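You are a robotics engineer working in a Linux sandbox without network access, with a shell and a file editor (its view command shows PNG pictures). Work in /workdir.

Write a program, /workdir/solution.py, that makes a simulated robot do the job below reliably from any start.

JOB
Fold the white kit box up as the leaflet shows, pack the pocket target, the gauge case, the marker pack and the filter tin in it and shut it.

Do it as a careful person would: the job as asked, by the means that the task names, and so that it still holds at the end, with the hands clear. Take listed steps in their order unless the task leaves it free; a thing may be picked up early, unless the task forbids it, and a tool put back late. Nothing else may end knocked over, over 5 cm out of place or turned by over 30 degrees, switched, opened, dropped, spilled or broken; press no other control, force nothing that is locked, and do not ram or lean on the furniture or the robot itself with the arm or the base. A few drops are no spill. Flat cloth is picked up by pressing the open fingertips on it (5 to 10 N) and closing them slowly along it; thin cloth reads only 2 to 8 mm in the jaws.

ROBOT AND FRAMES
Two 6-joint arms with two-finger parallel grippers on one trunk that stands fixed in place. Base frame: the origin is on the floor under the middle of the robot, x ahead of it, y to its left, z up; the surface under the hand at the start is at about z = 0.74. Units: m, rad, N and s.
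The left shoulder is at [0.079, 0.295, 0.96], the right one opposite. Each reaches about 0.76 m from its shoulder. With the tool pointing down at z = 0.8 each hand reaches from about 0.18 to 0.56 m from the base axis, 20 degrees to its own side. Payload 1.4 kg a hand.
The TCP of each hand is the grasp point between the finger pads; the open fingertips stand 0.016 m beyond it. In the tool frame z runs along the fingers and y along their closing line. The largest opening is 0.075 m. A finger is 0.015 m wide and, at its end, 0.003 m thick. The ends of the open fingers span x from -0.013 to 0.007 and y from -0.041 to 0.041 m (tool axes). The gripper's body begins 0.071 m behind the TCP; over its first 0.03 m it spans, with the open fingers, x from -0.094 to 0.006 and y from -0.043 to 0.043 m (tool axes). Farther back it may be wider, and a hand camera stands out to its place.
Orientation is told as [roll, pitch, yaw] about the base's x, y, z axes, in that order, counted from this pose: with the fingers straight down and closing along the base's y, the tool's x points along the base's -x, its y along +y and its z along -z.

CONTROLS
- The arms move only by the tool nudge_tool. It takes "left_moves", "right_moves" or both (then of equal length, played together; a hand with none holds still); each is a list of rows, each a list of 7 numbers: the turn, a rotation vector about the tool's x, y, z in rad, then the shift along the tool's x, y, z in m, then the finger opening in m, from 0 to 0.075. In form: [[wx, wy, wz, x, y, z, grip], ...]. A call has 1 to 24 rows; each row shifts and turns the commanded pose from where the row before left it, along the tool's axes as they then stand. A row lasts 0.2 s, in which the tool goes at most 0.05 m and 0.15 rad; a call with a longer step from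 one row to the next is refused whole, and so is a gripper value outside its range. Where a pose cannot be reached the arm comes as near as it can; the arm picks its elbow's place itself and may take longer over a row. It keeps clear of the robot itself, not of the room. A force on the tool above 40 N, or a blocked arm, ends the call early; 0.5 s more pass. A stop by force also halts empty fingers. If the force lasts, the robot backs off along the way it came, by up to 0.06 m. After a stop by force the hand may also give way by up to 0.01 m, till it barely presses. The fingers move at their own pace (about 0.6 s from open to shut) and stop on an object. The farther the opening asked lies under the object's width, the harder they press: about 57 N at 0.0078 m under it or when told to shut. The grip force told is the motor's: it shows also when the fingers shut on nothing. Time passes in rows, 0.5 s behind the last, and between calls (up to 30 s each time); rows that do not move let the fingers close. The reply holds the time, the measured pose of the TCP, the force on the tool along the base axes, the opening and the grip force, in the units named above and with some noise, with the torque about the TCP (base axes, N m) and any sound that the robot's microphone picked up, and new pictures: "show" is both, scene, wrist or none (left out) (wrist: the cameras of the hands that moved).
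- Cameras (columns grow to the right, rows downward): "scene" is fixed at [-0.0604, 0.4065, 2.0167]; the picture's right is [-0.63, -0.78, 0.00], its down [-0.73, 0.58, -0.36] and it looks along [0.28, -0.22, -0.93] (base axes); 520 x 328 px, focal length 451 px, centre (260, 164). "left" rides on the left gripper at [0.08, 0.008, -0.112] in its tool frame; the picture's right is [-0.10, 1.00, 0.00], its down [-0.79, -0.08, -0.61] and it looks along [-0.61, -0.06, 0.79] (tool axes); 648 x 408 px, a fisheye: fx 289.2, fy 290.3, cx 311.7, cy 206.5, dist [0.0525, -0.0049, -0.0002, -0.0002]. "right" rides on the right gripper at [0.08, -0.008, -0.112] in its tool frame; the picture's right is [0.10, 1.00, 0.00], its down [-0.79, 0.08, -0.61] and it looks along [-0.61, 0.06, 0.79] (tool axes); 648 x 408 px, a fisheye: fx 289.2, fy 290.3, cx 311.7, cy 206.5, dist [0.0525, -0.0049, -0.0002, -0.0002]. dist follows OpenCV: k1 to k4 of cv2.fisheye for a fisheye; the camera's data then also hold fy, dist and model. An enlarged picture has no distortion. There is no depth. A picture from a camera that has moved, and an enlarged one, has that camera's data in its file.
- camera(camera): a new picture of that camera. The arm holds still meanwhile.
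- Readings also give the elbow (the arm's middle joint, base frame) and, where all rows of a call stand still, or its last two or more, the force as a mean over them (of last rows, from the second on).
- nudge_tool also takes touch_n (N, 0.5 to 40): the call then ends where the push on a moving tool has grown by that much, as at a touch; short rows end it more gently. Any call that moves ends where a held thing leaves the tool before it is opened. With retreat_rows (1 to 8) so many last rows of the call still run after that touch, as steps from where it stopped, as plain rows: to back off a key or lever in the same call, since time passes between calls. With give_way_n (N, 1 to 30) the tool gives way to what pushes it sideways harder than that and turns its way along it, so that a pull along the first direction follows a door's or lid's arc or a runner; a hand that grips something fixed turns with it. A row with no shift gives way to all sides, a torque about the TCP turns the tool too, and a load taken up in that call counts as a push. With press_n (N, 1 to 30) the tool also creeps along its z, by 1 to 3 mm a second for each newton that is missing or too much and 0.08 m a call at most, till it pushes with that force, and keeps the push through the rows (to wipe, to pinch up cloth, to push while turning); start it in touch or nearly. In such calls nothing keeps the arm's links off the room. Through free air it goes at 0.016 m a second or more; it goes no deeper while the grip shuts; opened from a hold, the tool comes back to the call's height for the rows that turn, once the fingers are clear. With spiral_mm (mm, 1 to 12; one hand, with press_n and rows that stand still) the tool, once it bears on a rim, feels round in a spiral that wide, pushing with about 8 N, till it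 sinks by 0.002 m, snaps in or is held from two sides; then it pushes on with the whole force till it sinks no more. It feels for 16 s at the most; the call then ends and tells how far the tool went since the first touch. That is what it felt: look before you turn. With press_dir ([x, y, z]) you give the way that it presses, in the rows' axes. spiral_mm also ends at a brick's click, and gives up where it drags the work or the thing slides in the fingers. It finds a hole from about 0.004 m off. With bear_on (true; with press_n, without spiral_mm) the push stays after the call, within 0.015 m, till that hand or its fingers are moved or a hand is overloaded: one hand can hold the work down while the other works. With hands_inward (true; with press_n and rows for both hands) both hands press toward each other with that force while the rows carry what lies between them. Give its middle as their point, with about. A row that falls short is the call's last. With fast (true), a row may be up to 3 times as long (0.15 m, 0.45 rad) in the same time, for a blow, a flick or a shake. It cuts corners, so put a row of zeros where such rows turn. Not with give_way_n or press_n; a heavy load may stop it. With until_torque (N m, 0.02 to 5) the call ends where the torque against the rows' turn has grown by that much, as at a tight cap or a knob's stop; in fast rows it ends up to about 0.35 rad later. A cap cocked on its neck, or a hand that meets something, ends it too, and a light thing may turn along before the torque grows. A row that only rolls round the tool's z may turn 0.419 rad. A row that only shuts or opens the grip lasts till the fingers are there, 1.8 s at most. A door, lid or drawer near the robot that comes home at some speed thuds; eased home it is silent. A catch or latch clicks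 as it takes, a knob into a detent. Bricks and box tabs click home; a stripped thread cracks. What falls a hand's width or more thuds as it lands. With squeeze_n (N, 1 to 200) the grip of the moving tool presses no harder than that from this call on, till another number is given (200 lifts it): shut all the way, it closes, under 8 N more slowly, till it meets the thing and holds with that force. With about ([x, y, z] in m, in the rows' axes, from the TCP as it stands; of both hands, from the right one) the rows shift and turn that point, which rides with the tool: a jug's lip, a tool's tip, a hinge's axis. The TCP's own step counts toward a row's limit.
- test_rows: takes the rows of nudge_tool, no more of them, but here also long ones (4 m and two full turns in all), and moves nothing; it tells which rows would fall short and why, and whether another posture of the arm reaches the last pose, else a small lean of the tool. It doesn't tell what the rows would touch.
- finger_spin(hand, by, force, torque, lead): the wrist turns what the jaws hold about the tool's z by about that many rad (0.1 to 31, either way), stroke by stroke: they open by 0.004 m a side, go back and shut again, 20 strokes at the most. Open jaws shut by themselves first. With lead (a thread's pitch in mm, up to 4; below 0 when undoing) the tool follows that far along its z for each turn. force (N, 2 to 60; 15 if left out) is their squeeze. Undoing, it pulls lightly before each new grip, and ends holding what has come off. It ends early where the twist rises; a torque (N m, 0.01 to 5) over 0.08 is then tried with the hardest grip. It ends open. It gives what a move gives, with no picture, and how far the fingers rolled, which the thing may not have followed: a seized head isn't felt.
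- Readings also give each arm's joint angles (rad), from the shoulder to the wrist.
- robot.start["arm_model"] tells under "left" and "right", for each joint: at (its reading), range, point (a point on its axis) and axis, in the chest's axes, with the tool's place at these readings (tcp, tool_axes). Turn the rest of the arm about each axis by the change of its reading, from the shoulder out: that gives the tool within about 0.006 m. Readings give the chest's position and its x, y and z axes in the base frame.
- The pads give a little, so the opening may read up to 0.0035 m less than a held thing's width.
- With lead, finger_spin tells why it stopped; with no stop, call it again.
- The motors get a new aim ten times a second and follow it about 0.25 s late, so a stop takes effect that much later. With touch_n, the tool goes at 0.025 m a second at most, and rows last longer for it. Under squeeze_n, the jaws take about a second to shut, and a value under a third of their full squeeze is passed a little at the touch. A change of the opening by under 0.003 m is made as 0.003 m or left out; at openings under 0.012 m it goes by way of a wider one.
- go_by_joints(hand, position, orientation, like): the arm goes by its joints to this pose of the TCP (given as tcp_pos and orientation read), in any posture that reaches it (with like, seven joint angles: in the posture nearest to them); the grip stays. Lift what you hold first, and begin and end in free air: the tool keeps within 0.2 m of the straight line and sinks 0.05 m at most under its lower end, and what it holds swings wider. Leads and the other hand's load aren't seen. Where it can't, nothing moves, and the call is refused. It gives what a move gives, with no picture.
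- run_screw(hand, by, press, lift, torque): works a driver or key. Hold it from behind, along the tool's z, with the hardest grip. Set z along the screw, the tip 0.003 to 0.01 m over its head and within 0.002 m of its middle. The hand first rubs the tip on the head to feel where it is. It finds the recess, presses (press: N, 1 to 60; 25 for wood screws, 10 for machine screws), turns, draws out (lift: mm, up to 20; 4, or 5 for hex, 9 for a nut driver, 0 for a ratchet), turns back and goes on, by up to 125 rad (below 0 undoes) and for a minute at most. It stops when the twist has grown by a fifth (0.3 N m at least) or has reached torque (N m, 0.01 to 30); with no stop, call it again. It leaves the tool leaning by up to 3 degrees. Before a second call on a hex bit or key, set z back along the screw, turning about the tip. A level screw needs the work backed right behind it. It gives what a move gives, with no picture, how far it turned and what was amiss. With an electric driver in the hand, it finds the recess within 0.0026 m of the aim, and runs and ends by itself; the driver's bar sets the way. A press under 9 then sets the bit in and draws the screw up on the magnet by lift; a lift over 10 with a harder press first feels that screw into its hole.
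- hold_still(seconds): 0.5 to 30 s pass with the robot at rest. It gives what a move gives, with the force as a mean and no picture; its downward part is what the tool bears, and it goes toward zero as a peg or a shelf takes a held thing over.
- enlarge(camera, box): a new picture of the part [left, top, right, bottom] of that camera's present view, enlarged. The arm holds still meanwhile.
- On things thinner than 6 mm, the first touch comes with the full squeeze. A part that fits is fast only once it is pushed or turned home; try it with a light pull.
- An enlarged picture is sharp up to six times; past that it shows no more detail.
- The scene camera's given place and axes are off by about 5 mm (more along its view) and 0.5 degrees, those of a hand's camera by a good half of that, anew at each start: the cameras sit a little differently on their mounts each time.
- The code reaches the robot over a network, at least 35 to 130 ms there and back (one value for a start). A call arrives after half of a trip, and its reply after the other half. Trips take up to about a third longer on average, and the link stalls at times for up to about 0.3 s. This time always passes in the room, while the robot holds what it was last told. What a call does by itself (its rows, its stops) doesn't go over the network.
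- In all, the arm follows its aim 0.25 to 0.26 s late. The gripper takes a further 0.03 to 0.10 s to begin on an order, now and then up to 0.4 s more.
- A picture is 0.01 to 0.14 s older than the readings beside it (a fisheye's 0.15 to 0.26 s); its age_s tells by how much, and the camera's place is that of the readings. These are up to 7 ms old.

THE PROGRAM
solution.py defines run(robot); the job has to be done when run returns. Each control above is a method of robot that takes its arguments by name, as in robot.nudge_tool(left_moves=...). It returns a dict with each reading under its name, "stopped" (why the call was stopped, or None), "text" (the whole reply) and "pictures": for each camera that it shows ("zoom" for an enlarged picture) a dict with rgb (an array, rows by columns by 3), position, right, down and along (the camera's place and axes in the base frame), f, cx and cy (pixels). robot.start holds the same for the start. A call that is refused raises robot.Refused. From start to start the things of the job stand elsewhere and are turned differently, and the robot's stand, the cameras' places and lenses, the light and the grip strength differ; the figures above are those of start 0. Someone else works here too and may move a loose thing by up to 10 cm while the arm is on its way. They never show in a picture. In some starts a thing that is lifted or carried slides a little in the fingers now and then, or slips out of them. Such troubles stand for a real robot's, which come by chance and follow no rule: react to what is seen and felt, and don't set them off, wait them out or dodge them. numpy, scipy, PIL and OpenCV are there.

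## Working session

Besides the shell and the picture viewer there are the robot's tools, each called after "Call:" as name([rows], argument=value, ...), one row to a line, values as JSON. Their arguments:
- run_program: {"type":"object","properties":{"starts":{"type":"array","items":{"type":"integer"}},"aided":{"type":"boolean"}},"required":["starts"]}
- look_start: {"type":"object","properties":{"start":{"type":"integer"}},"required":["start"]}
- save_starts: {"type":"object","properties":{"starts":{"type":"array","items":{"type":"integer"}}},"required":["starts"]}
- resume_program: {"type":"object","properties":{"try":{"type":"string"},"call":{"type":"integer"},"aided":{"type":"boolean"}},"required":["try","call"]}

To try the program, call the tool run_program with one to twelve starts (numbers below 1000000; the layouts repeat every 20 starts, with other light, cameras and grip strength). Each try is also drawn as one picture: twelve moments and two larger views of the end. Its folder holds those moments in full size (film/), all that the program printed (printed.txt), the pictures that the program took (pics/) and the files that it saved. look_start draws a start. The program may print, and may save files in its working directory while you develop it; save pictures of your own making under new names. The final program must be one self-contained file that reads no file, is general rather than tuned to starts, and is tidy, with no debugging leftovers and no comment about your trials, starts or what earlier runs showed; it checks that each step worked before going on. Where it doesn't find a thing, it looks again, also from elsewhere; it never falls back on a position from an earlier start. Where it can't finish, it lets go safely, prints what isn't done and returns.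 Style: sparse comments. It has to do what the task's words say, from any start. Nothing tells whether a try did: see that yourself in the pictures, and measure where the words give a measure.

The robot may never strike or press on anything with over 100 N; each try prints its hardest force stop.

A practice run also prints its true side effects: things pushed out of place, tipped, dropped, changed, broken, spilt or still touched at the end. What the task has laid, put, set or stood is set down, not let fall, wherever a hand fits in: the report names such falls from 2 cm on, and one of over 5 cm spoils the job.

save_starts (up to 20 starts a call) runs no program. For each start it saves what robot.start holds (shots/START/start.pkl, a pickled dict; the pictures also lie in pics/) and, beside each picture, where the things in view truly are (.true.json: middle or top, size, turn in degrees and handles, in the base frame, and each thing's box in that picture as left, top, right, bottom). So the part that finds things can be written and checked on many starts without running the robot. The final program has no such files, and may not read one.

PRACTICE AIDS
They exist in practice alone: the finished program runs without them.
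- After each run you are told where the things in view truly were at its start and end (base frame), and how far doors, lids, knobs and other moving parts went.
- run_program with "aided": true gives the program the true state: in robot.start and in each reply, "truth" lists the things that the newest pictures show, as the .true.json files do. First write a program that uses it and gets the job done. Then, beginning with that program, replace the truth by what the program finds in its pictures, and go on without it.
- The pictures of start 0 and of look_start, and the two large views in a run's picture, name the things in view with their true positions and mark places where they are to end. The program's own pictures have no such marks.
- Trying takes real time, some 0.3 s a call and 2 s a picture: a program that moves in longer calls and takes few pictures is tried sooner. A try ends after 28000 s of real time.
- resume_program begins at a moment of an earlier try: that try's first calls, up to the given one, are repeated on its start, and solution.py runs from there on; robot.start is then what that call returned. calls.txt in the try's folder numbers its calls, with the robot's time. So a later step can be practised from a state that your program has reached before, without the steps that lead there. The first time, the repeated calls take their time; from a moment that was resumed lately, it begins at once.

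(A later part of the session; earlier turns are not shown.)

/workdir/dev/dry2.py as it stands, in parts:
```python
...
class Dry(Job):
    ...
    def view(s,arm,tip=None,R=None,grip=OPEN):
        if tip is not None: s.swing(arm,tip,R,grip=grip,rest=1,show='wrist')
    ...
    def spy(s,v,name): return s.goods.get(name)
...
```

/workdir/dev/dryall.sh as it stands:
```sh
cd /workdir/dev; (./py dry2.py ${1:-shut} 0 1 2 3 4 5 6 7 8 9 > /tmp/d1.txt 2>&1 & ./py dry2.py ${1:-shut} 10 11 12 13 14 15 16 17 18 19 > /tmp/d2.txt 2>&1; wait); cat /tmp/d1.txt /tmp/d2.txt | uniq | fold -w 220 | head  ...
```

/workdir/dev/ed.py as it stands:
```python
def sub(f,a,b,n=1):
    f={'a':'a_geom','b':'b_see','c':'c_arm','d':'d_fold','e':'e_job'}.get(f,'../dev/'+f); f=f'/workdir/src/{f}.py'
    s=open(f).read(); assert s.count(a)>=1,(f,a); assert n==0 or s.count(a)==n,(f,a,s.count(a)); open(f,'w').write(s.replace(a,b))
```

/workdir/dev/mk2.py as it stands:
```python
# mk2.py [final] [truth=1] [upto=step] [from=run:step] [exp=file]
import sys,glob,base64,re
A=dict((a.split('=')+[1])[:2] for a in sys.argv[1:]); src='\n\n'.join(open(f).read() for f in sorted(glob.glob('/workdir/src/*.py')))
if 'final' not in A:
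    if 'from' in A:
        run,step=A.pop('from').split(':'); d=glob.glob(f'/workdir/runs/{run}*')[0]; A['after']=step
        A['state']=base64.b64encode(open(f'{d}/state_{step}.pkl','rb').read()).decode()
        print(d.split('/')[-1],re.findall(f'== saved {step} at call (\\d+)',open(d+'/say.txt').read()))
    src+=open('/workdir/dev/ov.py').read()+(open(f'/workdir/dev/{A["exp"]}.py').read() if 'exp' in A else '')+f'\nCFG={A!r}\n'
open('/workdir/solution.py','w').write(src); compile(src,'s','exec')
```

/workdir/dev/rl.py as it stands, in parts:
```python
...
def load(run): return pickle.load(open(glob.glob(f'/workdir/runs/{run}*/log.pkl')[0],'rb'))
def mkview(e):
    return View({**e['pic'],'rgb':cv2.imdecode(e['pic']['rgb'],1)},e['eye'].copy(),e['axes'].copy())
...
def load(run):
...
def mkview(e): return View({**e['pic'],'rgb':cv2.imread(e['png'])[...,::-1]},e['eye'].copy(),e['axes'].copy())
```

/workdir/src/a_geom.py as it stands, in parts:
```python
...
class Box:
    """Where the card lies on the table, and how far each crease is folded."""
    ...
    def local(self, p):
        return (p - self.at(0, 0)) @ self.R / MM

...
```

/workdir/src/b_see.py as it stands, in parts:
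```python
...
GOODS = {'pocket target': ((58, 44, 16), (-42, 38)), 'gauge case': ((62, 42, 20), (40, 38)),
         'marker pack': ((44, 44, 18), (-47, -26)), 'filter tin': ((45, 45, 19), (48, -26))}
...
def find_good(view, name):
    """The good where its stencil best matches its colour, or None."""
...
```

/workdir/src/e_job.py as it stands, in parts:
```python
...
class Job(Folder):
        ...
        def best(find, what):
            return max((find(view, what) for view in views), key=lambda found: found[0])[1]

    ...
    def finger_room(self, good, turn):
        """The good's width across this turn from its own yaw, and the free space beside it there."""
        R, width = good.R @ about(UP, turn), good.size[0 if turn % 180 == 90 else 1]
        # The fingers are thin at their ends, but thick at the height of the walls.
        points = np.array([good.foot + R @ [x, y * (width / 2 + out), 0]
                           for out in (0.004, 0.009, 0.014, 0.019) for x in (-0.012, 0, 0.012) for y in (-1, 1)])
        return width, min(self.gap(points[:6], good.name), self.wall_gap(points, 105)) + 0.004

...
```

```bash
cd /workdir/dev; ls -d ../runs/116*; grep -v "view.swing\|swing   $" ../runs/116*/say.txt | cut -c1-150 | head -90
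```

```text
../runs/116_start164
look 346 lid_creases.tuck [390 74 1]  0.9s ERR [1 1 -0] top-7 inner+8
  348 lever.swing L[94 229 69] e[-3 -1 -2] F[0 -0 2] w[-0 0 -0] o65.6/0   
  349 pinch.lever L[96 229 4] e[-3 -1 -1] F[0 -0 2] w[-0 0 -0] o65.6/0   
  350 pinch.lever L[90 229 -3] e[-10 -1 -4] F[-3 -0 -22] w[-0 2 0] o65.3/0   
  351 pinch.lever L[93 229 1] e[-4 -1 -1] F[-4 -0 -23] w[-0 0 0] o59.0/16   
  352 pinch.lever L[84 230 14] e[-7 -0 -2] F[-1 1 -14] w[-0 1 0] o41.6/0 wingR=10  
  353 pinch.lever L[76 231 9] e[-8 1 -5] F[-2 0 -12] w[-1 1 1] o19.8/0   
  354 pinch.lever L[93 231 19] e[5 1 3] F[-2 -0 -1] w[-0 -1 -0] o51.7/0   
  355 pinch.lever L[86 228 85] e[-3 -2 -2] F[-0 0 1] w[0 0 -0] o51.8/0   
look 358 lid_creases.tuck [390 74 1] wingR=9 1.0s ERR [0 1 -0] top-7 inner+8
  360 lever.swing L[95 231 70] e[-2 1 -1] F[0 -0 0] w[0 0 0] o64.8/0   
  361 pinch.lever L[98 231 4] e[-2 1 -1] F[0 -0 1] w[0 0 0] o64.8/0   
  362 pinch.lever L[91 231 -3] e[-8 1 -4] F[-4 -0 -24] w[0 2 0] o64.5/0   
  363 pinch.lever L[93 230 1] e[-3 0 -1] F[-4 0 -25] w[-0 0 1] o57.3/17   
  364 pinch.lever L[99 231 18] e[-0 1 -0] F[0 0 0] w[-0 0 0] o49.0/0 wingR=18  !! stopped in row 6 (left hand): the force on the tool passed its limit
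FAULT 364 lid_creases stopped in row 6 (left hand): the force on the tool passed its limit at 40 N (the readings are from after the stop); the command
  365 release.set_grip L[101 231 21] e[3 1 3] F[-0 0 -1] w[0 -1 -0] o68.8/0   
  366 release.rise L[53 234 117] e[-9 4 -5] F[1 -0 1] w[-0 3 0] o69.0/0   
look 370 lid_creases.tuck [390 74 1] wingR=18 1.0s ERR [2 1 -0] top-7 inner+8
  372 take.swing L[116 230 51] e[-1 -0 -4] F[-0 0 -0] w[0 1 -0] o45.9/0   
  373 pinch.take L[108 229 7] e[-1 -1 -1] F[-0 0 -2] w[0 0 -0] o45.9/0   
  374 pinch.take L[112 229 10] e[2 -1 5] F[0 0 -5] w[-0 -0 0] o19.7/11 wingR=27  
  375 pinch.take L[98 229 29] e[11 -1 2] F[0 0 -3] w[-1 -2 0] o6.6/16 wingR=72  
  376 take.set_grip L[98 229 29] e[11 -1 2] F[0 0 -3] w[-1 -2 0] o6.6/16   
  377 take.let_go L[90 231 28] e[3 1 1] F[-0 -0 0] w[0 -1 0] o50.6/0 BOX[376 70 2] wingR=37  
  378 take.let_go L[87 232 77] e[-0 2 -0] F[-0 -0 1] w[0 -0 0] o50.6/0   
look 381 lid_creases.tuck [386 74 2] wingR=35 0.8s ERR [0 1 0] top-7 inner+8 sideL+3
  383 take.swing L[113 230 59] e[-3 0 -3] F[0 -0 1] w[0 1 -0] o38.1/0   
  384 pinch.take L[106 230 14] e[-1 -0 -1] F[0 -0 -0] w[0 0 -0] o38.1/0   
  386 pinch.take L[104 228 17] e[-4 -2 5] F[1 0 -2] w[-0 0 1] o12.5/0 wingR=30  
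  387 pinch.take L[80 229 37] e[-7 -1 10] F[3 1 -9] w[-0 1 3] o2.1/60 BOX[369 71 4] wingR=84  
  388 tuck.flatten L[53 230 23] e[-8 -0 -2] F[4 2 -14] w[-1 1 1] o1.9/60 wingR=141  
  389 tuck.flatten L[43 227 8] e[-13 -3 -12] F[-3 0 -5] w[-1 3 0] o7.4/6 wingR=170  
  390 tuck.flatten L[43 227 8] e[-11 -3 -12] F[-2 -0 -4] w[-1 2 -0] o12.5/1 wingR=172  
  391 tuck.flatten L[82 226 35] e[-1 -4 -2] F[0 1 -1] w[-1 1 -0] o32.8/0 wingR=97  
  392 tuck.flatten L[84 226 75] e[0 -4 -1] F[0 1 -0] w[-1 0 -0] o32.8/0   
look 396 lid_creases.tuck [378 74 4] wingR=98 0.7s ERR [0 0 -0] top-7 inner+8 sideL+3
  398 lever.swing L[-96 230 71] e[0 0 -1] F[-0 -0 1] w[-0 0 0] o65.0/0   
  399 pinch.lever L[-100 231 5] e[-0 1 -0] F[0 -0 -0] w[0 0 0] o65.0/0   
  400 pinch.lever L[-99 230 4] e[0 0 3] F[5 1 -25] w[0 -0 0] o64.2/0   
  401 pinch.lever L[-96 230 2] e[1 -0 0] F[4 -1 -19] w[-0 -1 -0] o57.0/15   
  402 pinch.lever L[-88 229 14] e[3 -1 -3] F[3 0 -20] w[0 -0 -1] o49.0/6 wingL=45  
  403 pinch.lever L[-73 228 3] e[14 -1 -11] F[1 -1 -7] w[-1 -3 -1] o0.0/46 wingL=19  
  404 pinch.lever L[-100 229 20] e[-9 -0 3] F[1 0 -2] w[0 2 0] o59.4/0   
  405 pinch.lever L[-91 230 85] e[1 1 -1] F[-0 -0 2] w[-0 0 0] o59.5/0   
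look 408 lid_creases.tuck [381 73 3] wingL=21 0.6s ERR [1 1 0] top-7 inner+8
  410 take.swing L[-108 231 53] e[0 1 -1] F[-0 -0 2] w[-0 -0 0] o53.4/0   
  411 pinch.take L[-104 231 6] e[1 1 -0] F[-0 -0 1] w[0 -0 -0] o53.4/0   
  412 pinch.take L[-107 230 8] e[1 0 3] F[0 1 -8] w[0 -0 -0] o25.8/11 BOX[370 69 3] wingL=28  
  413 pinch.take L[-88 230 27] e[-1 -0 0] F[-1 -0 -3] w[0 0 -1] o2.9/12 wingL=87  
  414 take.set_grip L[-88 230 27] e[-1 -0 0] F[-1 -0 -3] w[0 0 -1] o2.9/12   
  415 tuck.flatten L[-63 229 17] e[7 -1 -4] F[2 -0 -8] w[-0 -2 -1] o2.7/11 wingL=132  
  416 tuck.flatten L[-54 228 9] e[9 -2 -6] F[1 0 -9] w[-1 -2 -0] o10.6/8 wingL=154  
  417 tuck.flatten L[-53 229 7] e[6 -1 -7] F[1 -0 -6] w[-1 -1 -0] o22.9/1 wingL=162  
  418 tuck.flatten L[-81 228 26] e[4 -2 -1] F[-1 0 3] w[-1 -1 0] o33.0/0 BOX[372 69 2] wingL=90  
  419 tuck.flatten L[-86 229 68] e[-1 -1 0] F[0 1 -1] w[-0 0 0] o33.0/0   
look 422 lid_creases.tuck [382 72 2] wingL=92 0.9s ERR [1 1 -0] top-7 inner+8
  424 lever.swing L[-2 305 70] e[-2 -1 -2] F[0 0 1] w[0 0 -0] o64.0/0   
  425 pinch.lever L[-0 309 4] e[-0 -1 -1] F[0 -0 0] w[0 0 -0] o64.0/0   
  426 pinch.lever L[-0 308 3] e[-0 -2 1] F[-0 -3 -25] w[1 0 -0] o63.8/0   
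  427 pinch.lever L[-0 306 2] e[-0 -1 0] F[-0 -4 -23] w[0 0 0] o57.0/16   
  428 pinch.lever L[-0 302 14] e[-0 1 -2] F[0 -4 -21] w[1 -0 0] o43.5/7 flap=42  
  429 pinch.lever L[1 306 13] e[1 3 -1] F[0 -2 -12] w[1 0 0] o34.7/15 BOX[372 65 2] flap=35  
  430 pinch.lever L[1 313 19] e[1 6 3] F[-1 -1 -4] w[3 -0 -0] o53.4/0 flap=19  
  431 pinch.lever L[0 306 86] e[0 -1 -1] F[-0 -0 -1] w[-0 0 -0] o53.8/0   
look 434 lid_creases.tuck [381 68 2] flap=20 0.6s ERR [-1 1 -0] top-7 inner+8
  436 take.swing L[-2 341 55] e[-2 -2 -1] F[0 0 1] w[-0 0 -0] o35.7/0   
  437 pinch.take L[-3 323 10] e[-3 1 -2] F[0 -0 1] w[0 0 0] o35.7/0   
  439 pinch.take L[3 326 11] e[3 4 4] F[-0 -1 -5] w[0 -1 0] o12.0/3 BOX[372 67 1]  
  440 pinch.take L[3 299 32] e[3 2 6] F[-0 1 -7] w[0 -1 -1] o1.9/60 flap=89  
  441 tuck.overfold L[2 277 25] e[2 -2 -0] F[-0 2 -3] w[-0 -1 -0] o1.9/60 BOX[379 65 2] flap=127  
  442 tuck.overfold L[3 295 31] e[3 -3 -0] F[-0 1 -2] w[-0 -1 0] o1.9/60 flap=89  
  443 overfold.let_go L[1 296 30] e[1 -2 -2] F[-0 0 0] w[-0 -0 -0] o50.4/0 flap=66  
  444 overfold.let_go L[-1 295 82] e[-1 -3 0] F[0 0 1] w[-0 0 -0] o50.4/0   
look 448 lid_creases.tuck [389 69 2] flap=67 0.8s ERR [0 1 0] top-7 inner+8
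== saved lid_creases at call 448 t=1072
END ok bearR=88 wingR=97 back=-0 lid=0 sideR=90 flap=66 wingL=89 bearL=88 fearR=90 sideL=89 front=89 top=88 inner=91 fearL=90
```

```bash
cd /workdir/dev; for k in 141 158 140; do echo $k; sed -n '/saved back_wall/,$p' ../runs/115_start$k/say.txt | grep "filte\[\|marke\[\|gauge\[\|pocke\[\|^FAULT\|BOX" | cut -c1-175 | tail -12; done
```

```text
141
  378 pack.put R[-44 35 43] e[-2 -3 -3] F[0 -0 2] w[-0 0 -0] o43.3/27 pocke[350 98 789 -91 0]  
  379 pack.put R[-44 37 6] e[-2 -1 -3] F[0 0 0] w[-1 0 0] o43.3/26 pocke[351 99 751 -91 0]  
  391 pack.put R[35 34 39] e[-5 -4 -7] F[0 -0 2] w[-1 1 -0] o41.7/23 gauge[429 97 786 -91 2]  
  392 pack.put R[37 37 7] e[-3 -1 -2] F[0 -0 1] w[-0 0 -0] o41.7/24 gauge[432 99 753 -91 0]  
  404 pack.put R[-48 -28 45] e[-1 -2 -1] F[0 -0 1] w[-0 0 0] o43.3/24 marke[349 36 790 -91 4]  
  405 pack.put R[-48 -27 8] e[-1 -1 -0] F[0 0 -1] w[-0 0 -0] o43.3/24 marke[348 36 753 -91 4]  
  414 put.reach_for R[58 -221 73] e[-0 -1 -0] F[-0 -0 1] w[0 -0 -0] o60.8/0 filte[451 -108 753 -91 0]  
  425 pack.put R[7 -30 43] e[-1 -4 -3] F[-0 -0 3] w[-0 0 -0] o44.1/26 filte[402 33 791 -92 0]  
  426 pack.put R[7 -29 5] e[-1 -3 -4] F[-0 -0 3] w[-0 0 -0] o44.1/25 filte[402 33 753 -92 0]  
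  442 lid.lower_lid R[-2 -151 84] e[-2 -1 -1] F[0 1 -0] w[-0 0 0] o0.0/42 filte[396 20 752 -94 0]  
158
  425 pack.put R[-43 35 41] e[-1 -3 -5] F[-1 -1 3] w[-0 0 -0] o57.5/22 pocke[345 116 786 -2 1]  
  426 pack.put R[-43 36 7] e[-1 -2 -2] F[-0 -0 1] w[-0 -0 -0] o57.5/22 pocke[346 117 751 -2 0]  
FAULT 435 pack right hand out of reach, approached as far as the arm can: row 11 (row 11: the arm would meet the robot's body; short by 0.001 m and 0.105 rad) ['put', 'reach_f
  452 pack.put R[36 33 38] e[-4 -5 -8] F[0 0 2] w[-1 1 -0] o61.7/26 gauge[428 113 783 -1 2]  
  453 pack.put R[38 36 8] e[-2 -2 -1] F[0 0 -0] w[-0 0 -0] o61.7/27 gauge[430 116 753 -1 1]  
  465 pack.put R[-8 -29 43] e[-1 -3 -3] F[0 -0 2] w[-1 0 -0] o43.5/26 marke[383 52 790 -91 0]  
  466 pack.put R[-7 -28 5] e[-0 -2 -3] F[0 -0 1] w[-0 0 -0] o43.5/25 marke[384 53 752 -91 0]  
  478 put.set_grip R[8 -339 7] e[-1 1 -1] F[-1 -0 2] w[0 -0 -0] o44.1/24 filte[397 -258 753 -90 0]  
  479 pack.put R[46 -37 44] e[-2 -3 -2] F[0 0 -0] w[-1 0 -0] o44.1/25 filte[439 43 790 -91 1]  
  480 pack.put R[47 -36 7] e[-1 -2 -2] F[0 0 -0] w[-0 0 -0] o44.1/25 filte[440 45 753 -91 0]  
  491 lower_lid.press R[21 -3 9] e[-3 0 5] F[1 1 -10] w[-0 1 0] o0.0/39 marke[382 52 752 -90 0]  
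  496 lid.lower_lid R[-0 -150 84] e[-0 0 -1] F[-0 -0 -0] w[0 0 -0] o0.0/40 marke[375 46 752 -94 0] filte[436 38 752 -87 0]  
140
  386 pack.put R[-39 34 41] e[3 -4 -5] F[-0 0 -1] w[-0 0 -0] o43.5/22 pocke[340 103 786 -92 0]  
  387 pack.put R[-41 35 6] e[1 -3 -3] F[-0 0 -0] w[-0 0 -0] o43.5/22 pocke[337 103 751 -92 0]  
  400 pack.put R[37 31 36] e[-3 -7 -10] F[-1 -0 4] w[-1 1 -0] o61.9/24 gauge[410 97 782 178 2]  
  401 pack.put R[39 35 7] e[-1 -3 -1] F[0 -0 1] w[-0 1 -0] o61.9/24 gauge[412 101 753 178 1]  
  413 pack.put R[-47 -28 45] e[0 -2 -1] F[0 0 -1] w[-0 1 -0] o43.5/21 marke[331 41 792 -92 0]  
  414 pack.put R[-47 -27 5] e[-0 -1 -4] F[0 0 -1] w[-0 1 -0] o43.5/21 marke[330 41 753 -92 0]  
  426 pack.put R[47 -37 44] e[-1 -3 -2] F[0 0 -0] w[-1 1 -0] o44.2/22 filte[426 28 790 -92 1]  
  427 pack.put R[47 -37 6] e[-1 -3 -3] F[0 0 -0] w[-1 1 -0] o44.2/22 filte[425 29 753 -92 0]  
  443 lid.lower_lid R[-1 -148 86] e[-1 2 1] F[-0 -1 1] w[-0 -0 0] o0.0/44 marke[329 39 752 -92 0] filte[425 27 752 -92 0]  
```

```bash
cd /workdir/dev; cat > w6.py <<'E'
from rl import *
L=load('115_start141')
for e in L:
    if e['tag']=='view' and 406<e['n']<424:
        v=mkview(e); tb=Box(e['T']['box']+e['T']['boff'],e['T']['ang']); o=[]
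        for n in GOODS:
            s,g=find_good(v,n)
            if g: o.append(f'{n[:3]} {s:.2f} {np.round(tb.local(g.foot))} {g.yaw}')
        print(e['n'],e['where'],*o)
E
python3 w6.py
```

```text
408 pack.put poc 0.72 [-43.  39.   3.] 0 gau 0.77 [38. 43.  3.] 0 mar 0.77 [-44. -22.   3.] 81
409 pack.put poc 0.73 [-44.  38.   3.] 0 gau 0.78 [37. 38.  3.] 0 mar 0.77 [-45. -23.   3.] 6
410 pack.put poc 0.73 [-44.  38.   3.] 0 gau 0.79 [37. 40.  3.] 3 mar 0.80 [-45. -24.   3.] 84
411 put.seek poc 0.71 [-45.  37.   3.] 0 gau 0.83 [36. 40.  3.] 174 mar 0.63 [-46. -20.   3.] 6 fil 0.79 [  57. -218.    3.] 0
414 put.reach_for gau 0.66 [35. 30.  3.] 168 fil 0.80 [  57. -194.    3.] 0
416 pack.put poc 0.72 [-44.  38.   3.] 0 gau 0.76 [35. 40.  3.] 0 mar 0.77 [-45. -23.   3.] 81 fil 0.76 [  60. -165.    3.] 0
417 pack.put poc 0.73 [-44.  39.   3.] 0 gau 0.78 [37. 39.  3.] 0 mar 0.77 [-45. -22.   3.] 6
418 pack.put poc 0.74 [-44.  39.   3.] 0 gau 0.80 [36. 40.  3.] 3 mar 0.80 [-45. -24.   3.] 84 fil 0.62 [  58. -166.    3.] 0
421 put.reach_for gau 0.83 [36. 37.  3.] 174 fil 0.77 [  59. -167.    3.] 0
422 put.reach_for gau 0.67 [34. 30.  3.] 162 fil 0.76 [  59. -166.    3.] 0
```

```bash
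cd /workdir/dev; PYTHONPATH=. python3 - <<'E'
from ed import sub
sub('e','''    def spy(self, views, name):
        """Note the goods that these views show; gives the named one if it is among them."""''','''    def spy(self, views, name, among=GOODS):
        """Note the goods that these views show; gives the named one if it is there."""''')
sub('e','''best(find_good, other) for other in GOODS}''','''best(find_good, other) for other in among}''')
sub('e','''self.spy([self.view(arm)], good.name)''','''self.spy([self.view(arm)], good.name, [good.name])''')
sub('e','''max(0, 0.012 - self.finger_room(good, turn)[1]) / 2''','''max(0, 0.012 - self.finger_room(good, turn)[1]) / 6''')
sub('ov','def spy(s,view,name):','def spy(s,view,name,*more):')
sub('ov','g=Job.spy(s,view,name);','g=Job.spy(s,view,name,*more);')
E
grep -n "def spy" dry2.py; sed -i 's/def spy(s,\([a-z]*\),name):/def spy(s,\1,name,*more):/' dry2.py; bash dryall.sh 2>&1 | tail -3 | cut -c1-400; python3 mk2.py strict=25
```

```text
49:    def spy(s,v,name): return s.goods.get(name)
0 ok 534 151; 1 ok 517 148; 2 ok 532 151; 3 ok 532 151; 4 ok 517 145; 5 ok 532 151; 6 ok 532 151; 7 ok 532 151; 8 ok 532 151; 9 ok 517 145; 10 ok 533 151; 11 ok 517 145; 12 ok 518 145; 13 ok 517 145; 14 ok 517 145; 15 ok
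 532 151; 16 ok 532 151; 17 ok 533 151; 18 ok 533 151; 19 ok 533 151; 
```

Call:
run_program(starts=[147,170,171,173,174,175,176,177,182,184,186,192], aided=true)

```text
start 147: the program ran to its end; ended at 1150 s after 451 calls; force stops 0; side effects: none; picture: runs/117_start147/film.png
truly, at the start (base frame, m): white kit box middle [0.4, 0.323, 0.741], turned 157.0 degrees; pocket target middle [0.343, -0.084, 0.752], turned -90.0 degrees; white kit box inside top [0.4, 0.321, 0.743], turned 157.0 degrees; gauge case middle [0.343, -0.16, 0.754], turned -90.0 degrees; marker pack middle [0.447, -0.084, 0.753], turned -90.0 degrees; filter tin middle [0.447, -0.16, 0.753], turned -90.0 degrees; kit goods tray middle [0.395, -0.122, 0.746], turned -90.0 degrees; white kit box lid flap middle [0.275, 0.031, 0.741], turned to 0.0 degrees (shut 90.0, open 0.0); white kit box back wall middle [0.357, 0.221, 0.741], turned to -0.0 degrees (shut 90.0, open 0.0); white kit box right back ear middle [0.251, 0.267, 0.741], turned to 0.0 degrees (shut 90.0, open 0.0); white kit box right side middle [0.294, 0.368, 0.741], turned to 0.0 degrees (shut 90.0, open 0.0); white kit box left lid wing middle [0.411, 0.08, 0.741], turned to 0.0 degrees (shut 90.0, open 0.0); white kit box left back ear middle [0.463, 0.176, 0.741], turned to 0.0 degrees (shut 90.0, open 0.0); white kit box left side middle [0.507, 0.277, 0.741], turned to 0.0 degrees (shut 90.0, open 0.0); white kit box lid middle [0.315, 0.124, 0.741], turned to 0.0 degrees (shut 90.0, open 0.0); white kit box front wall middle [0.444, 0.425, 0.741], turned to -0.0 degrees (shut 90.0, open 0.0)
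truly, at the end (base frame, m): white kit box middle [0.394, 0.06, 0.741], turned 0.0 degrees; pocket target middle [0.353, 0.093, 0.751], turned -90.0 degrees; white kit box inside top [0.394, 0.062, 0.743], turned 0.0 degrees; gauge case middle [0.438, 0.094, 0.753], turned -91.0 degrees; marker pack middle [0.345, 0.033, 0.752], turned -93.0 degrees; filter tin middle [0.443, 0.029, 0.752], turned -91.0 degrees; kit goods tray middle [0.395, -0.122, 0.746], turned -90.0 degrees; white kit box wall top middle [0.393, -0.023, 0.79], turned to 82.1 degrees (shut 90.0, open 0.0); white kit box front wall middle [0.393, -0.026, 0.766], turned to 89.5 degrees (shut 90.0, open 0.0); white kit box inner wall middle [0.393, -0.019, 0.767], turned to 97.0 degrees (shut 90.0, open 0.0); white kit box lid flap middle [0.393, -0.015, 0.764], turned to 85.3 degrees (shut 90.0, open 0.0); white kit box left side middle [0.302, 0.061, 0.766], turned to 89.6 degrees (shut 90.0, open 0.0); white kit box left lid wing middle [0.308, 0.065, 0.768], turned to 95.4 degrees (shut 90.0, open 0.0); white kit box lid middle [0.394, 0.067, 0.787], turned to 94.5 degrees (shut 90.0, open 0.0); white kit box right lid wing middle [0.478, 0.064, 0.768], turned to 97.2 degrees (shut 90.0, open 0.0); white kit box right side middle [0.485, 0.06, 0.766], turned to 89.6 degrees (shut 90.0, open 0.0)
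truly, parts that move: white kit box lid flap turns from 90 (shut) to 0 (open) degrees: 0 at the start, -0.1 to 127.5 on the way, 85.3 at the end; white kit box back wall turns from 90 (shut) to 0 (open) degrees: -0 at the start, -0.9 to 90.1 on the way, 40.5 at the end; white kit box right back ear turns from 90 (shut) to 0 (open) degrees: 0 at the start, -29.6 to 155.2 on the way, 90 at the end; white kit box right side turns from 90 (shut) to 0 (open) degrees: 0 at the start, 0 to 148.6 on the way, 89.6 at the end; white kit box left lid wing turns from 90 (shut) to 0 (open) degrees: 0 at the start, 0 to 167.8 on the way, 95.4 at the end; white kit box left back ear turns from 90 (shut) to 0 (open) degrees: 0 at the start, -29.3 to 155 on the way, 90 at the end; white kit box left side turns from 90 (shut) to 0 (open) degrees: 0 at the start, 0 to 148.6 on the way, 89.6 at the end; white kit box lid turns from 90 (shut) to 0 (open) degrees: 0 at the start, -0.3 to 94.8 on the way, 94.5 at the end

start 170: the program ran to its end; ended at 1231 s after 492 calls; force stops 1, the hardest at 40 N; side effects: none; picture: runs/117_start170/film.png
truly, at the start (base frame, m): white kit box middle [0.439, 0.117, 0.741], turned 170.0 degrees; pocket target middle [0.393, -0.284, 0.752], turned -90.0 degrees; white kit box inside top [0.439, 0.115, 0.743], turned 170.0 degrees; gauge case middle [0.393, -0.36, 0.754], turned -90.0 degrees; marker pack middle [0.497, -0.284, 0.753], turned -90.0 degrees; filter tin middle [0.497, -0.36, 0.753], turned -90.0 degrees; white kit box right back ear middle [0.306, 0.029, 0.741], turned to 0.0 degrees (shut 90.0, open 0.0); white kit box right side middle [0.325, 0.137, 0.741], turned to 0.0 degrees (shut 90.0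, open 0.0); white kit box right lid wing middle [0.296, -0.08, 0.741], turned to 0.0 degrees (shut 90.0, open 0.0); white kit box back wall middle [0.419, 0.008, 0.741], turned to -0.0 degrees (shut 90.0, open 0.0); kit goods tray middle [0.445, -0.322, 0.746], turned -90.0 degrees; white kit box lid middle [0.401, -0.096, 0.741], turned to 0.0 degrees (shut 90.0, open 0.0); white kit box lid flap middle [0.383, -0.196, 0.741], turned to 0.0 degrees (shut 90.0, open 0.0); white kit box right front ear middle [0.346, 0.248, 0.741], turned to -0.0 degrees (shut 90.0, open 0.0); white kit box left back ear middle [0.533, -0.012, 0.741], turned to 0.0 degrees (shut 90.0, open 0.0); white kit box front wall middle [0.459, 0.226, 0.741], turned to -0.0 degrees (shut 90.0, open 0.0)
truly, at the end (base frame, m): white kit box middle [0.394, 0.063, 0.741], turned -1.0 degrees; white kit box inside top [0.394, 0.065, 0.743], turned -1.0 degrees; kit goods tray middle [0.445, -0.322, 0.746], turned -90.0 degrees; white kit box wall top middle [0.392, -0.021, 0.79], turned to 80.9 degrees (shut 90.0, open 0.0); white kit box front wall middle [0.392, -0.024, 0.766], turned to 89.5 degrees (shut 90.0, open 0.0); white kit box inner wall middle [0.392, -0.017, 0.767], turned to 98.2 degrees (shut 90.0, open 0.0); white kit box lid flap middle [0.393, -0.012, 0.763], turned to 85.0 degrees (shut 90.0, open 0.0); white kit box left side middle [0.303, 0.065, 0.766], turned to 89.6 degrees (shut 90.0, open 0.0); white kit box left lid wing middle [0.309, 0.07, 0.768], turned to 94.2 degrees (shut 90.0, open 0.0); white kit box lid middle [0.395, 0.07, 0.786], turned to 94.7 degrees (shut 90.0, open 0.0); white kit box right side middle [0.486, 0.061, 0.766], turned to 90.5 degrees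 (shut 90.0, open 0.0); white kit box right lid wing middle [0.48, 0.065, 0.768], turned to 95.3 degrees (shut 90.0, open 0.0); white kit box left back ear middle [0.332, 0.148, 0.766], turned to 89.7 degrees (shut 90.0, open 0.0)
truly, parts that move: white kit box right back ear turns from 90 (shut) to 0 (open) degrees: 0 at the start, -78.8 to 155.5 on the way, 89.6 at the end; white kit box right side turns from 90 (shut) to 0 (open) degrees: 0 at the start, 0 to 162.8 on the way, 90.5 at the end; white kit box right lid wing turns from 90 (shut) to 0 (open) degrees: 0 at the start, 0 to 170.2 on the way, 95.3 at the end; white kit box back wall turns from 90 (shut) to 0 (open) degrees: -0 at the start, -0.7 to 90.5 on the way, 90.5 at the end; white kit box lid turns from 90 (shut) to 0 (open) degrees: 0 at the start, -0.3 to 94.8 on the way, 94.7 at the end; white kit box lid flap turns from 90 (shut) to 0 (open) degrees: 0 at the start, -0.1 to 126.9 on the way, 85 at the end; white kit box right front ear turns from 90 (shut) to 0 (open) degrees: -0 at the start, -78.3 to 155.7 on the way, 89.6 at the end; white kit box left back ear turns from 90 (shut) to 0 (open) degrees: 0 at the start, -14.5 to 155.2 on the way, 89.7 at the end

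start 171: the program ran to its end; ended at 1164 s after 469 calls; force stops 1, the hardest at 40 N; side effects: none; picture: runs/117_start171/film.png
truly, at the start (base frame, m): white kit box middle [0.432, 0.195, 0.741], turned 169.0 degrees; pocket target middle [0.393, -0.234, 0.752], turned -90.0 degrees; white kit box inside top [0.432, 0.193, 0.743], turned 169.0 degrees; gauge case middle [0.393, -0.31, 0.754], turned -90.0 degrees; marker pack middle [0.497, -0.234, 0.753], turned -90.0 degrees; filter tin middle [0.497, -0.31, 0.753], turned -90.0 degrees; white kit box right back ear middle [0.298, 0.108, 0.741], turned to 0.0 degrees (shut 90.0, open 0.0); white kit box right lid wing middle [0.287, -0.001, 0.741], turned to 0.0 degrees (shut 90.0, open 0.0); white kit box lid flap middle [0.372, -0.117, 0.741], turned to 0.0 degrees (shut 90.0, open 0.0); white kit box back wall middle [0.411, 0.086, 0.741], turned to -0.0 degrees (shut 90.0, open 0.0); white kit box lid middle [0.391, -0.018, 0.741], turned to 0.0 degrees (shut 90.0, open 0.0); kit goods tray middle [0.445, -0.272, 0.746], turned -90.0 degrees; white kit box right side middle [0.319, 0.217, 0.741], turned to 0.0 degrees (shut 90.0, open 0.0); white kit box left back ear middle [0.525, 0.065, 0.741], turned to 0.0 degrees (shut 90.0, open 0.0); white kit box left lid wing middle [0.495, -0.041, 0.741], turned to 0.0 degrees (shut 90.0, open 0.0); white kit box left side middle [0.546, 0.173, 0.741], turned to 0.0 degrees (shut 90.0, open 0.0)
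truly, at the end (base frame, m): white kit box middle [0.378, 0.063, 0.741], turned -2.0 degrees; white kit box inside top [0.378, 0.065, 0.743], turned -2.0 degrees; kit goods tray middle [0.445, -0.272, 0.746], turned -90.0 degrees; white kit box wall top middle [0.374, -0.021, 0.79], turned to 81.7 degrees (shut 90.0, open 0.0); white kit box front wall middle [0.374, -0.024, 0.766], turned to 89.5 degrees (shut 90.0, open 0.0); white kit box inner wall middle [0.374, -0.017, 0.767], turned to 97.4 degrees (shut 90.0, open 0.0); white kit box lid flap middle [0.375, -0.012, 0.763], turned to 85.0 degrees (shut 90.0, open 0.0); white kit box left side middle [0.286, 0.067, 0.766], turned to 89.6 degrees (shut 90.0, open 0.0); white kit box left lid wing middle [0.292, 0.071, 0.767], turned to 93.5 degrees (shut 90.0, open 0.0); white kit box lid middle [0.378, 0.07, 0.786], turned to 94.8 degrees (shut 90.0, open 0.0); white kit box right side middle [0.469, 0.059, 0.766], turned to 89.8 degrees (shut 90.0, open 0.0); white kit box right lid wing middle [0.464, 0.064, 0.767], turned to 93.3 degrees (shut 90.0, open 0.0); white kit box left back ear middle [0.316, 0.149, 0.766], turned to 89.6 degrees (shut 90.0, open 0.0)
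truly, parts that move: white kit box right back ear turns from 90 (shut) to 0 (open) degrees: 0 at the start, -28.9 to 155.1 on the way, 89.6 at the end; white kit box right lid wing turns from 90 (shut) to 0 (open) degrees: 0 at the start, 0 to 168.7 on the way, 93.3 at the end; white kit box lid flap turns from 90 (shut) to 0 (open) degrees: 0 at the start, -0.1 to 127.9 on the way, 85 at the end; white kit box back wall turns from 90 (shut) to 0 (open) degrees: -0 at the start, -1.2 to 90.5 on the way, 90.5 at the end; white kit box lid turns from 90 (shut) to 0 (open) degrees: 0 at the start, -0.1 to 94.8 on the way, 94.8 at the end; white kit box right side turns from 90 (shut) to 0 (open) degrees: 0 at the start, 0 to 148.5 on the way, 89.8 at the end; white kit box left back ear turns from 90 (shut) to 0 (open) degrees: 0 at the start, -76 to 153.7 on the way, 89.6 at the end; white kit box left lid wing turns from 90 (shut) to 0 (open) degrees: 0 at the start, 0 to 171.1 on the way, 93.5 at the end

start 173: the program ran to its end; ended at 1168 s after 461 calls; force stops 1, the hardest at 40 N; side effects: none; picture: runs/117_start173/film.png
truly, at the start (base frame, m): white kit box middle [0.402, 0.173, 0.741], turned 176.0 degrees; pocket target middle [0.343, -0.234, 0.752], turned -90.0 degrees; white kit box inside top [0.402, 0.171, 0.743], turned 176.0 degrees; gauge case middle [0.343, -0.31, 0.754], turned -90.0 degrees; marker pack middle [0.447, -0.234, 0.753], turned -90.0 degrees; filter tin middle [0.447, -0.31, 0.753], turned -90.0 degrees; white kit box right back ear middle [0.278, 0.072, 0.741], turned to 0.0 degrees (shut 90.0, open 0.0); white kit box right lid wing middle [0.28, -0.038, 0.741], turned to 0.0 degrees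 (shut 90.0, open 0.0); white kit box back wall middle [0.393, 0.062, 0.741], turned to -0.0 degrees (shut 90.0, open 0.0); white kit box right side middle [0.287, 0.182, 0.741], turned to 0.0 degrees (shut 90.0, open 0.0); white kit box lid middle [0.385, -0.043, 0.741], turned to 0.0 degrees (shut 90.0, open 0.0); kit goods tray middle [0.395, -0.272, 0.746], turned -90.0 degrees; white kit box lid flap middle [0.377, -0.144, 0.741], turned to 0.0 degrees (shut 90.0, open 0.0); white kit box left back ear middle [0.509, 0.054, 0.741], turned to 0.0 degrees (shut 90.0, open 0.0); white kit box right front ear middle [0.296, 0.294, 0.741], turned to -0.0 degrees (shut 90.0, open 0.0); white kit box left lid wing middle [0.49, -0.054, 0.741], turned to 0.0 degrees (shut 90.0, open 0.0)
truly, at the end (base frame, m): white kit box middle [0.39, 0.064, 0.741], turned -2.0 degrees; pocket target middle [0.349, 0.101, 0.751], turned -92.0 degrees; white kit box inside top [0.39, 0.066, 0.743], turned -2.0 degrees; kit goods tray middle [0.395, -0.272, 0.746], turned -90.0 degrees; white kit box wall top middle [0.387, -0.02, 0.79], turned to 84.2 degrees (shut 90.0, open 0.0); white kit box front wall middle [0.387, -0.023, 0.766], turned to 89.4 degrees (shut 90.0, open 0.0); white kit box inner wall middle [0.387, -0.016, 0.767], turned to 94.9 degrees (shut 90.0, open 0.0); white kit box lid flap middle [0.388, -0.011, 0.765], turned to 85.6 degrees (shut 90.0, open 0.0); white kit box left side middle [0.299, 0.067, 0.766], turned to 89.6 degrees (shut 90.0, open 0.0); white kit box left lid wing middle [0.304, 0.071, 0.768], turned to 93.6 degrees (shut 90.0, open 0.0); white kit box lid middle [0.39, 0.071, 0.787], turned to 94.1 degrees (shut 90.0, open 0.0); white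 kit box right lid wing middle [0.475, 0.065, 0.769], turned to 95.6 degrees (shut 90.0, open 0.0); white kit box right side middle [0.482, 0.061, 0.766], turned to 90.1 degrees (shut 90.0, open 0.0); white kit box left back ear middle [0.328, 0.149, 0.766], turned to 89.7 degrees (shut 90.0, open 0.0)
truly, parts that move: white kit box right back ear turns from 90 (shut) to 0 (open) degrees: 0 at the start, -25 to 154.9 on the way, 89.6 at the end; white kit box right lid wing turns from 90 (shut) to 0 (open) degrees: 0 at the start, 0 to 172 on the way, 95.6 at the end; white kit box back wall turns from 90 (shut) to 0 (open) degrees: -0 at the start, -0.6 to 90.5 on the way, 90.5 at the end; white kit box right side turns from 90 (shut) to 0 (open) degrees: 0 at the start, 0 to 146.8 on the way, 90.1 at the end; white kit box lid turns from 90 (shut) to 0 (open) degrees: 0 at the start, -0.5 to 94.8 on the way, 94.1 at the end; white kit box lid flap turns from 90 (shut) to 0 (open) degrees: 0 at the start, -0.1 to 128.2 on the way, 85.6 at the end; white kit box left back ear turns from 90 (shut) to 0 (open) degrees: 0 at the start, -77.7 to 155.2 on the way, 89.7 at the end; white kit box right front ear turns from 90 (shut) to 0 (open) degrees: -0 at the start, -24.6 to 155 on the way, 89.6 at the end

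start 174: the program ran to its end; ended at 1243 s after 511 calls; force stops 0; side effects: none; picture: runs/117_start174/film.png
truly, at the start (base frame, m): white kit box middle [0.406, 0.166, 0.741], turned 173.0 degrees; pocket target middle [0.343, -0.234, 0.752], turned -90.0 degrees; white kit box inside top [0.405, 0.165, 0.743], turned 173.0 degrees; gauge case middle [0.343, -0.31, 0.754], turned -90.0 degrees; marker pack middle [0.447, -0.234, 0.753], turned -90.0 degrees; filter tin middle [0.447, -0.31, 0.753], turned -90.0 degrees; white kit box right back ear middle [0.278, 0.071, 0.741], turned to 0.0 degrees (shut 90.0, open 0.0); white kit box right lid wing middle [0.275, -0.039, 0.741], turned to 0.0 degrees (shut 90.0, open 0.0); kit goods tray middle [0.395, -0.272, 0.746], turned -90.0 degrees; white kit box lid flap middle [0.368, -0.149, 0.741], turned to 0.0 degrees (shut 90.0, open 0.0); white kit box back wall middle [0.393, 0.056, 0.741], turned to -0.0 degrees (shut 90.0, open 0.0); white kit box lid middle [0.38, -0.048, 0.741], turned to 0.0 degrees (shut 90.0, open 0.0); white kit box right side middle [0.291, 0.18, 0.741], turned to 0.0 degrees (shut 90.0, open 0.0); white kit box left lid wing middle [0.485, -0.064, 0.741], turned to 0.0 degrees (shut 90.0, open 0.0); white kit box left back ear middle [0.507, 0.044, 0.741], turned to 0.0 degrees (shut 90.0, open 0.0); white kit box right front ear middle [0.304, 0.292, 0.741], turned to -0.0 degrees (shut 90.0, open 0.0)
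truly, at the end (base frame, m): white kit box middle [0.381, 0.062, 0.741], turned -1.0 degrees; pocket target middle [0.337, 0.097, 0.751], turned -87.0 degrees; white kit box inside top [0.381, 0.064, 0.743], turned -1.0 degrees; marker pack middle [0.334, 0.035, 0.752], turned -91.0 degrees; kit goods tray middle [0.395, -0.272, 0.746], turned -90.0 degrees; white kit box wall top middle [0.379, -0.022, 0.79], turned to 83.7 degrees (shut 90.0, open 0.0); white kit box front wall middle [0.379, -0.025, 0.766], turned to 89.4 degrees (shut 90.0, open 0.0); white kit box inner wall middle [0.379, -0.018, 0.767], turned to 95.4 degrees (shut 90.0, open 0.0); white kit box lid flap middle [0.379, -0.013, 0.763], turned to 85.0 degrees (shut 90.0, open 0.0); white kit box left side middle [0.289, 0.064, 0.766], turned to 89.6 degrees (shut 90.0, open 0.0); white kit box left lid wing middle [0.294, 0.068, 0.767], turned to 89.9 degrees (shut 90.0, open 0.0); white kit box lid middle [0.381, 0.069, 0.786], turned to 94.8 degrees (shut 90.0, open 0.0); white kit box right lid wing middle [0.466, 0.065, 0.768], turned to 94.6 degrees (shut 90.0, open 0.0); white kit box right side middle [0.472, 0.06, 0.766], turned to 90.0 degrees (shut 90.0, open 0.0); white kit box left back ear middle [0.317, 0.146, 0.766], turned to 89.7 degrees (shut 90.0, open 0.0); white kit box back wall middle [0.382, 0.15, 0.766], turned to 87.6 degrees (shut 90.0, open 0.0)
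truly, parts that move: white kit box right back ear turns from 90 (shut) to 0 (open) degrees: 0 at the start, -53.4 to 155 on the way, 89.5 at the end; white kit box right lid wing turns from 90 (shut) to 0 (open) degrees: 0 at the start, 0 to 170 on the way, 94.6 at the end; white kit box lid flap turns from 90 (shut) to 0 (open) degrees: 0 at the start, -0.1 to 128.2 on the way, 85 at the end; white kit box back wall turns from 90 (shut) to 0 (open) degrees: -0 at the start, -1.4 to 90.5 on the way, 87.6 at the end; white kit box lid turns from 90 (shut) to 0 (open) degrees: 0 at the start, -1.4 to 94.8 on the way, 94.8 at the end; white kit box right side turns from 90 (shut) to 0 (open) degrees: 0 at the start, 0 to 156.3 on the way, 90 at the end; white kit box left lid wing turns from 90 (shut) to 0 (open) degrees: 0 at the start, 0 to 165.3 on the way, 89.9 at the end; white kit box left back ear turns from 90 (shut) to 0 (open) degrees: 0 at the start, -76 to 154.8 on the way, 89.7 at the end

start 175: the program ran to its end; ended at 1093 s after 429 calls; force stops 0; side effects: none; picture: runs/117_start175/film.png
truly, at the start (base frame, m): white kit box middle [0.436, 0.157, 0.741], turned 168.0 degrees; pocket target middle [0.393, -0.234, 0.752], turned -90.0 degrees; white kit box inside top [0.436, 0.156, 0.743], turned 168.0 degrees; gauge case middle [0.393, -0.31, 0.754], turned -90.0 degrees; marker pack middle [0.497, -0.234, 0.753], turned -90.0 degrees; filter tin middle [0.497, -0.31, 0.753], turned -90.0 degrees; white kit box right back ear middle [0.301, 0.073, 0.741], turned to 0.0 degrees (shut 90.0, open 0.0); white kit box right lid wing middle [0.288, -0.036, 0.741], turned to 0.0 degrees (shut 90.0, open 0.0);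 white kit box lid flap middle [0.371, -0.153, 0.741], turned to 0.0 degrees (shut 90.0, open 0.0); white kit box right side middle [0.323, 0.181, 0.741], turned to 0.0 degrees (shut 90.0, open 0.0); white kit box back wall middle [0.413, 0.049, 0.741], turned to -0.0 degrees (shut 90.0, open 0.0); white kit box lid middle [0.392, -0.054, 0.741], turned to 0.0 degrees (shut 90.0, open 0.0); kit goods tray middle [0.445, -0.272, 0.746], turned -90.0 degrees; white kit box left lid wing middle [0.495, -0.079, 0.741], turned to 0.0 degrees (shut 90.0, open 0.0); white kit box right front ear middle [0.346, 0.291, 0.741], turned to -0.0 degrees (shut 90.0, open 0.0); white kit box left back ear middle [0.527, 0.026, 0.741], turned to 0.0 degrees (shut 90.0, open 0.0)
truly, at the end (base frame, m): white kit box middle [0.378, 0.056, 0.741], turned -2.0 degrees; pocket target middle [0.341, 0.091, 0.751], turned -91.0 degrees; white kit box inside top [0.378, 0.058, 0.743], turned -2.0 degrees; kit goods tray middle [0.445, -0.272, 0.746], turned -90.0 degrees; white kit box wall top middle [0.374, -0.027, 0.79], turned to 85.3 degrees (shut 90.0, open 0.0); white kit box front wall middle [0.374, -0.031, 0.766], turned to 89.4 degrees (shut 90.0, open 0.0); white kit box inner wall middle [0.375, -0.023, 0.766], turned to 93.8 degrees (shut 90.0, open 0.0); white kit box lid flap middle [0.375, -0.019, 0.763], turned to 85.0 degrees (shut 90.0, open 0.0); white kit box left side middle [0.286, 0.06, 0.766], turned to 89.6 degrees (shut 90.0, open 0.0); white kit box left lid wing middle [0.292, 0.064, 0.767], turned to 93.5 degrees (shut 90.0, open 0.0); white kit box lid middle [0.378, 0.063, 0.786], turned to 94.8 degrees (shut 90.0, open 0.0); white kit box right lid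 wing middle [0.463, 0.058, 0.768], turned to 95.8 degrees (shut 90.0, open 0.0); white kit box right side middle [0.469, 0.053, 0.766], turned to 89.8 degrees (shut 90.0, open 0.0); white kit box left back ear middle [0.316, 0.142, 0.766], turned to 89.7 degrees (shut 90.0, open 0.0)
truly, parts that move: white kit box right back ear turns from 90 (shut) to 0 (open) degrees: 0 at the start, -28.1 to 154.7 on the way, 89.5 at the end; white kit box right lid wing turns from 90 (shut) to 0 (open) degrees: 0 at the start, 0 to 172 on the way, 95.8 at the end; white kit box lid flap turns from 90 (shut) to 0 (open) degrees: 0 at the start, -0.1 to 128.2 on the way, 85 at the end; white kit box right side turns from 90 (shut) to 0 (open) degrees: 0 at the start, 0 to 148.3 on the way, 89.8 at the end; white kit box back wall turns from 90 (shut) to 0 (open) degrees: -0 at the start, -1.4 to 90.5 on the way, 87.6 at the end; white kit box lid turns from 90 (shut) to 0 (open) degrees: 0 at the start, -0.3 to 94.8 on the way, 94.8 at the end; white kit box left lid wing turns from 90 (shut) to 0 (open) degrees: 0 at the start, 0 to 169.7 on the way, 93.5 at the end; white kit box right front ear turns from 90 (shut) to 0 (open) degrees: -0 at the start, -27.8 to 155.1 on the way, 89.6 at the end

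start 176: the program ran to its end; ended at 1383 s after 549 calls; force stops 3, the hardest at 40 N; side effects: none; picture: runs/117_start176/film.png
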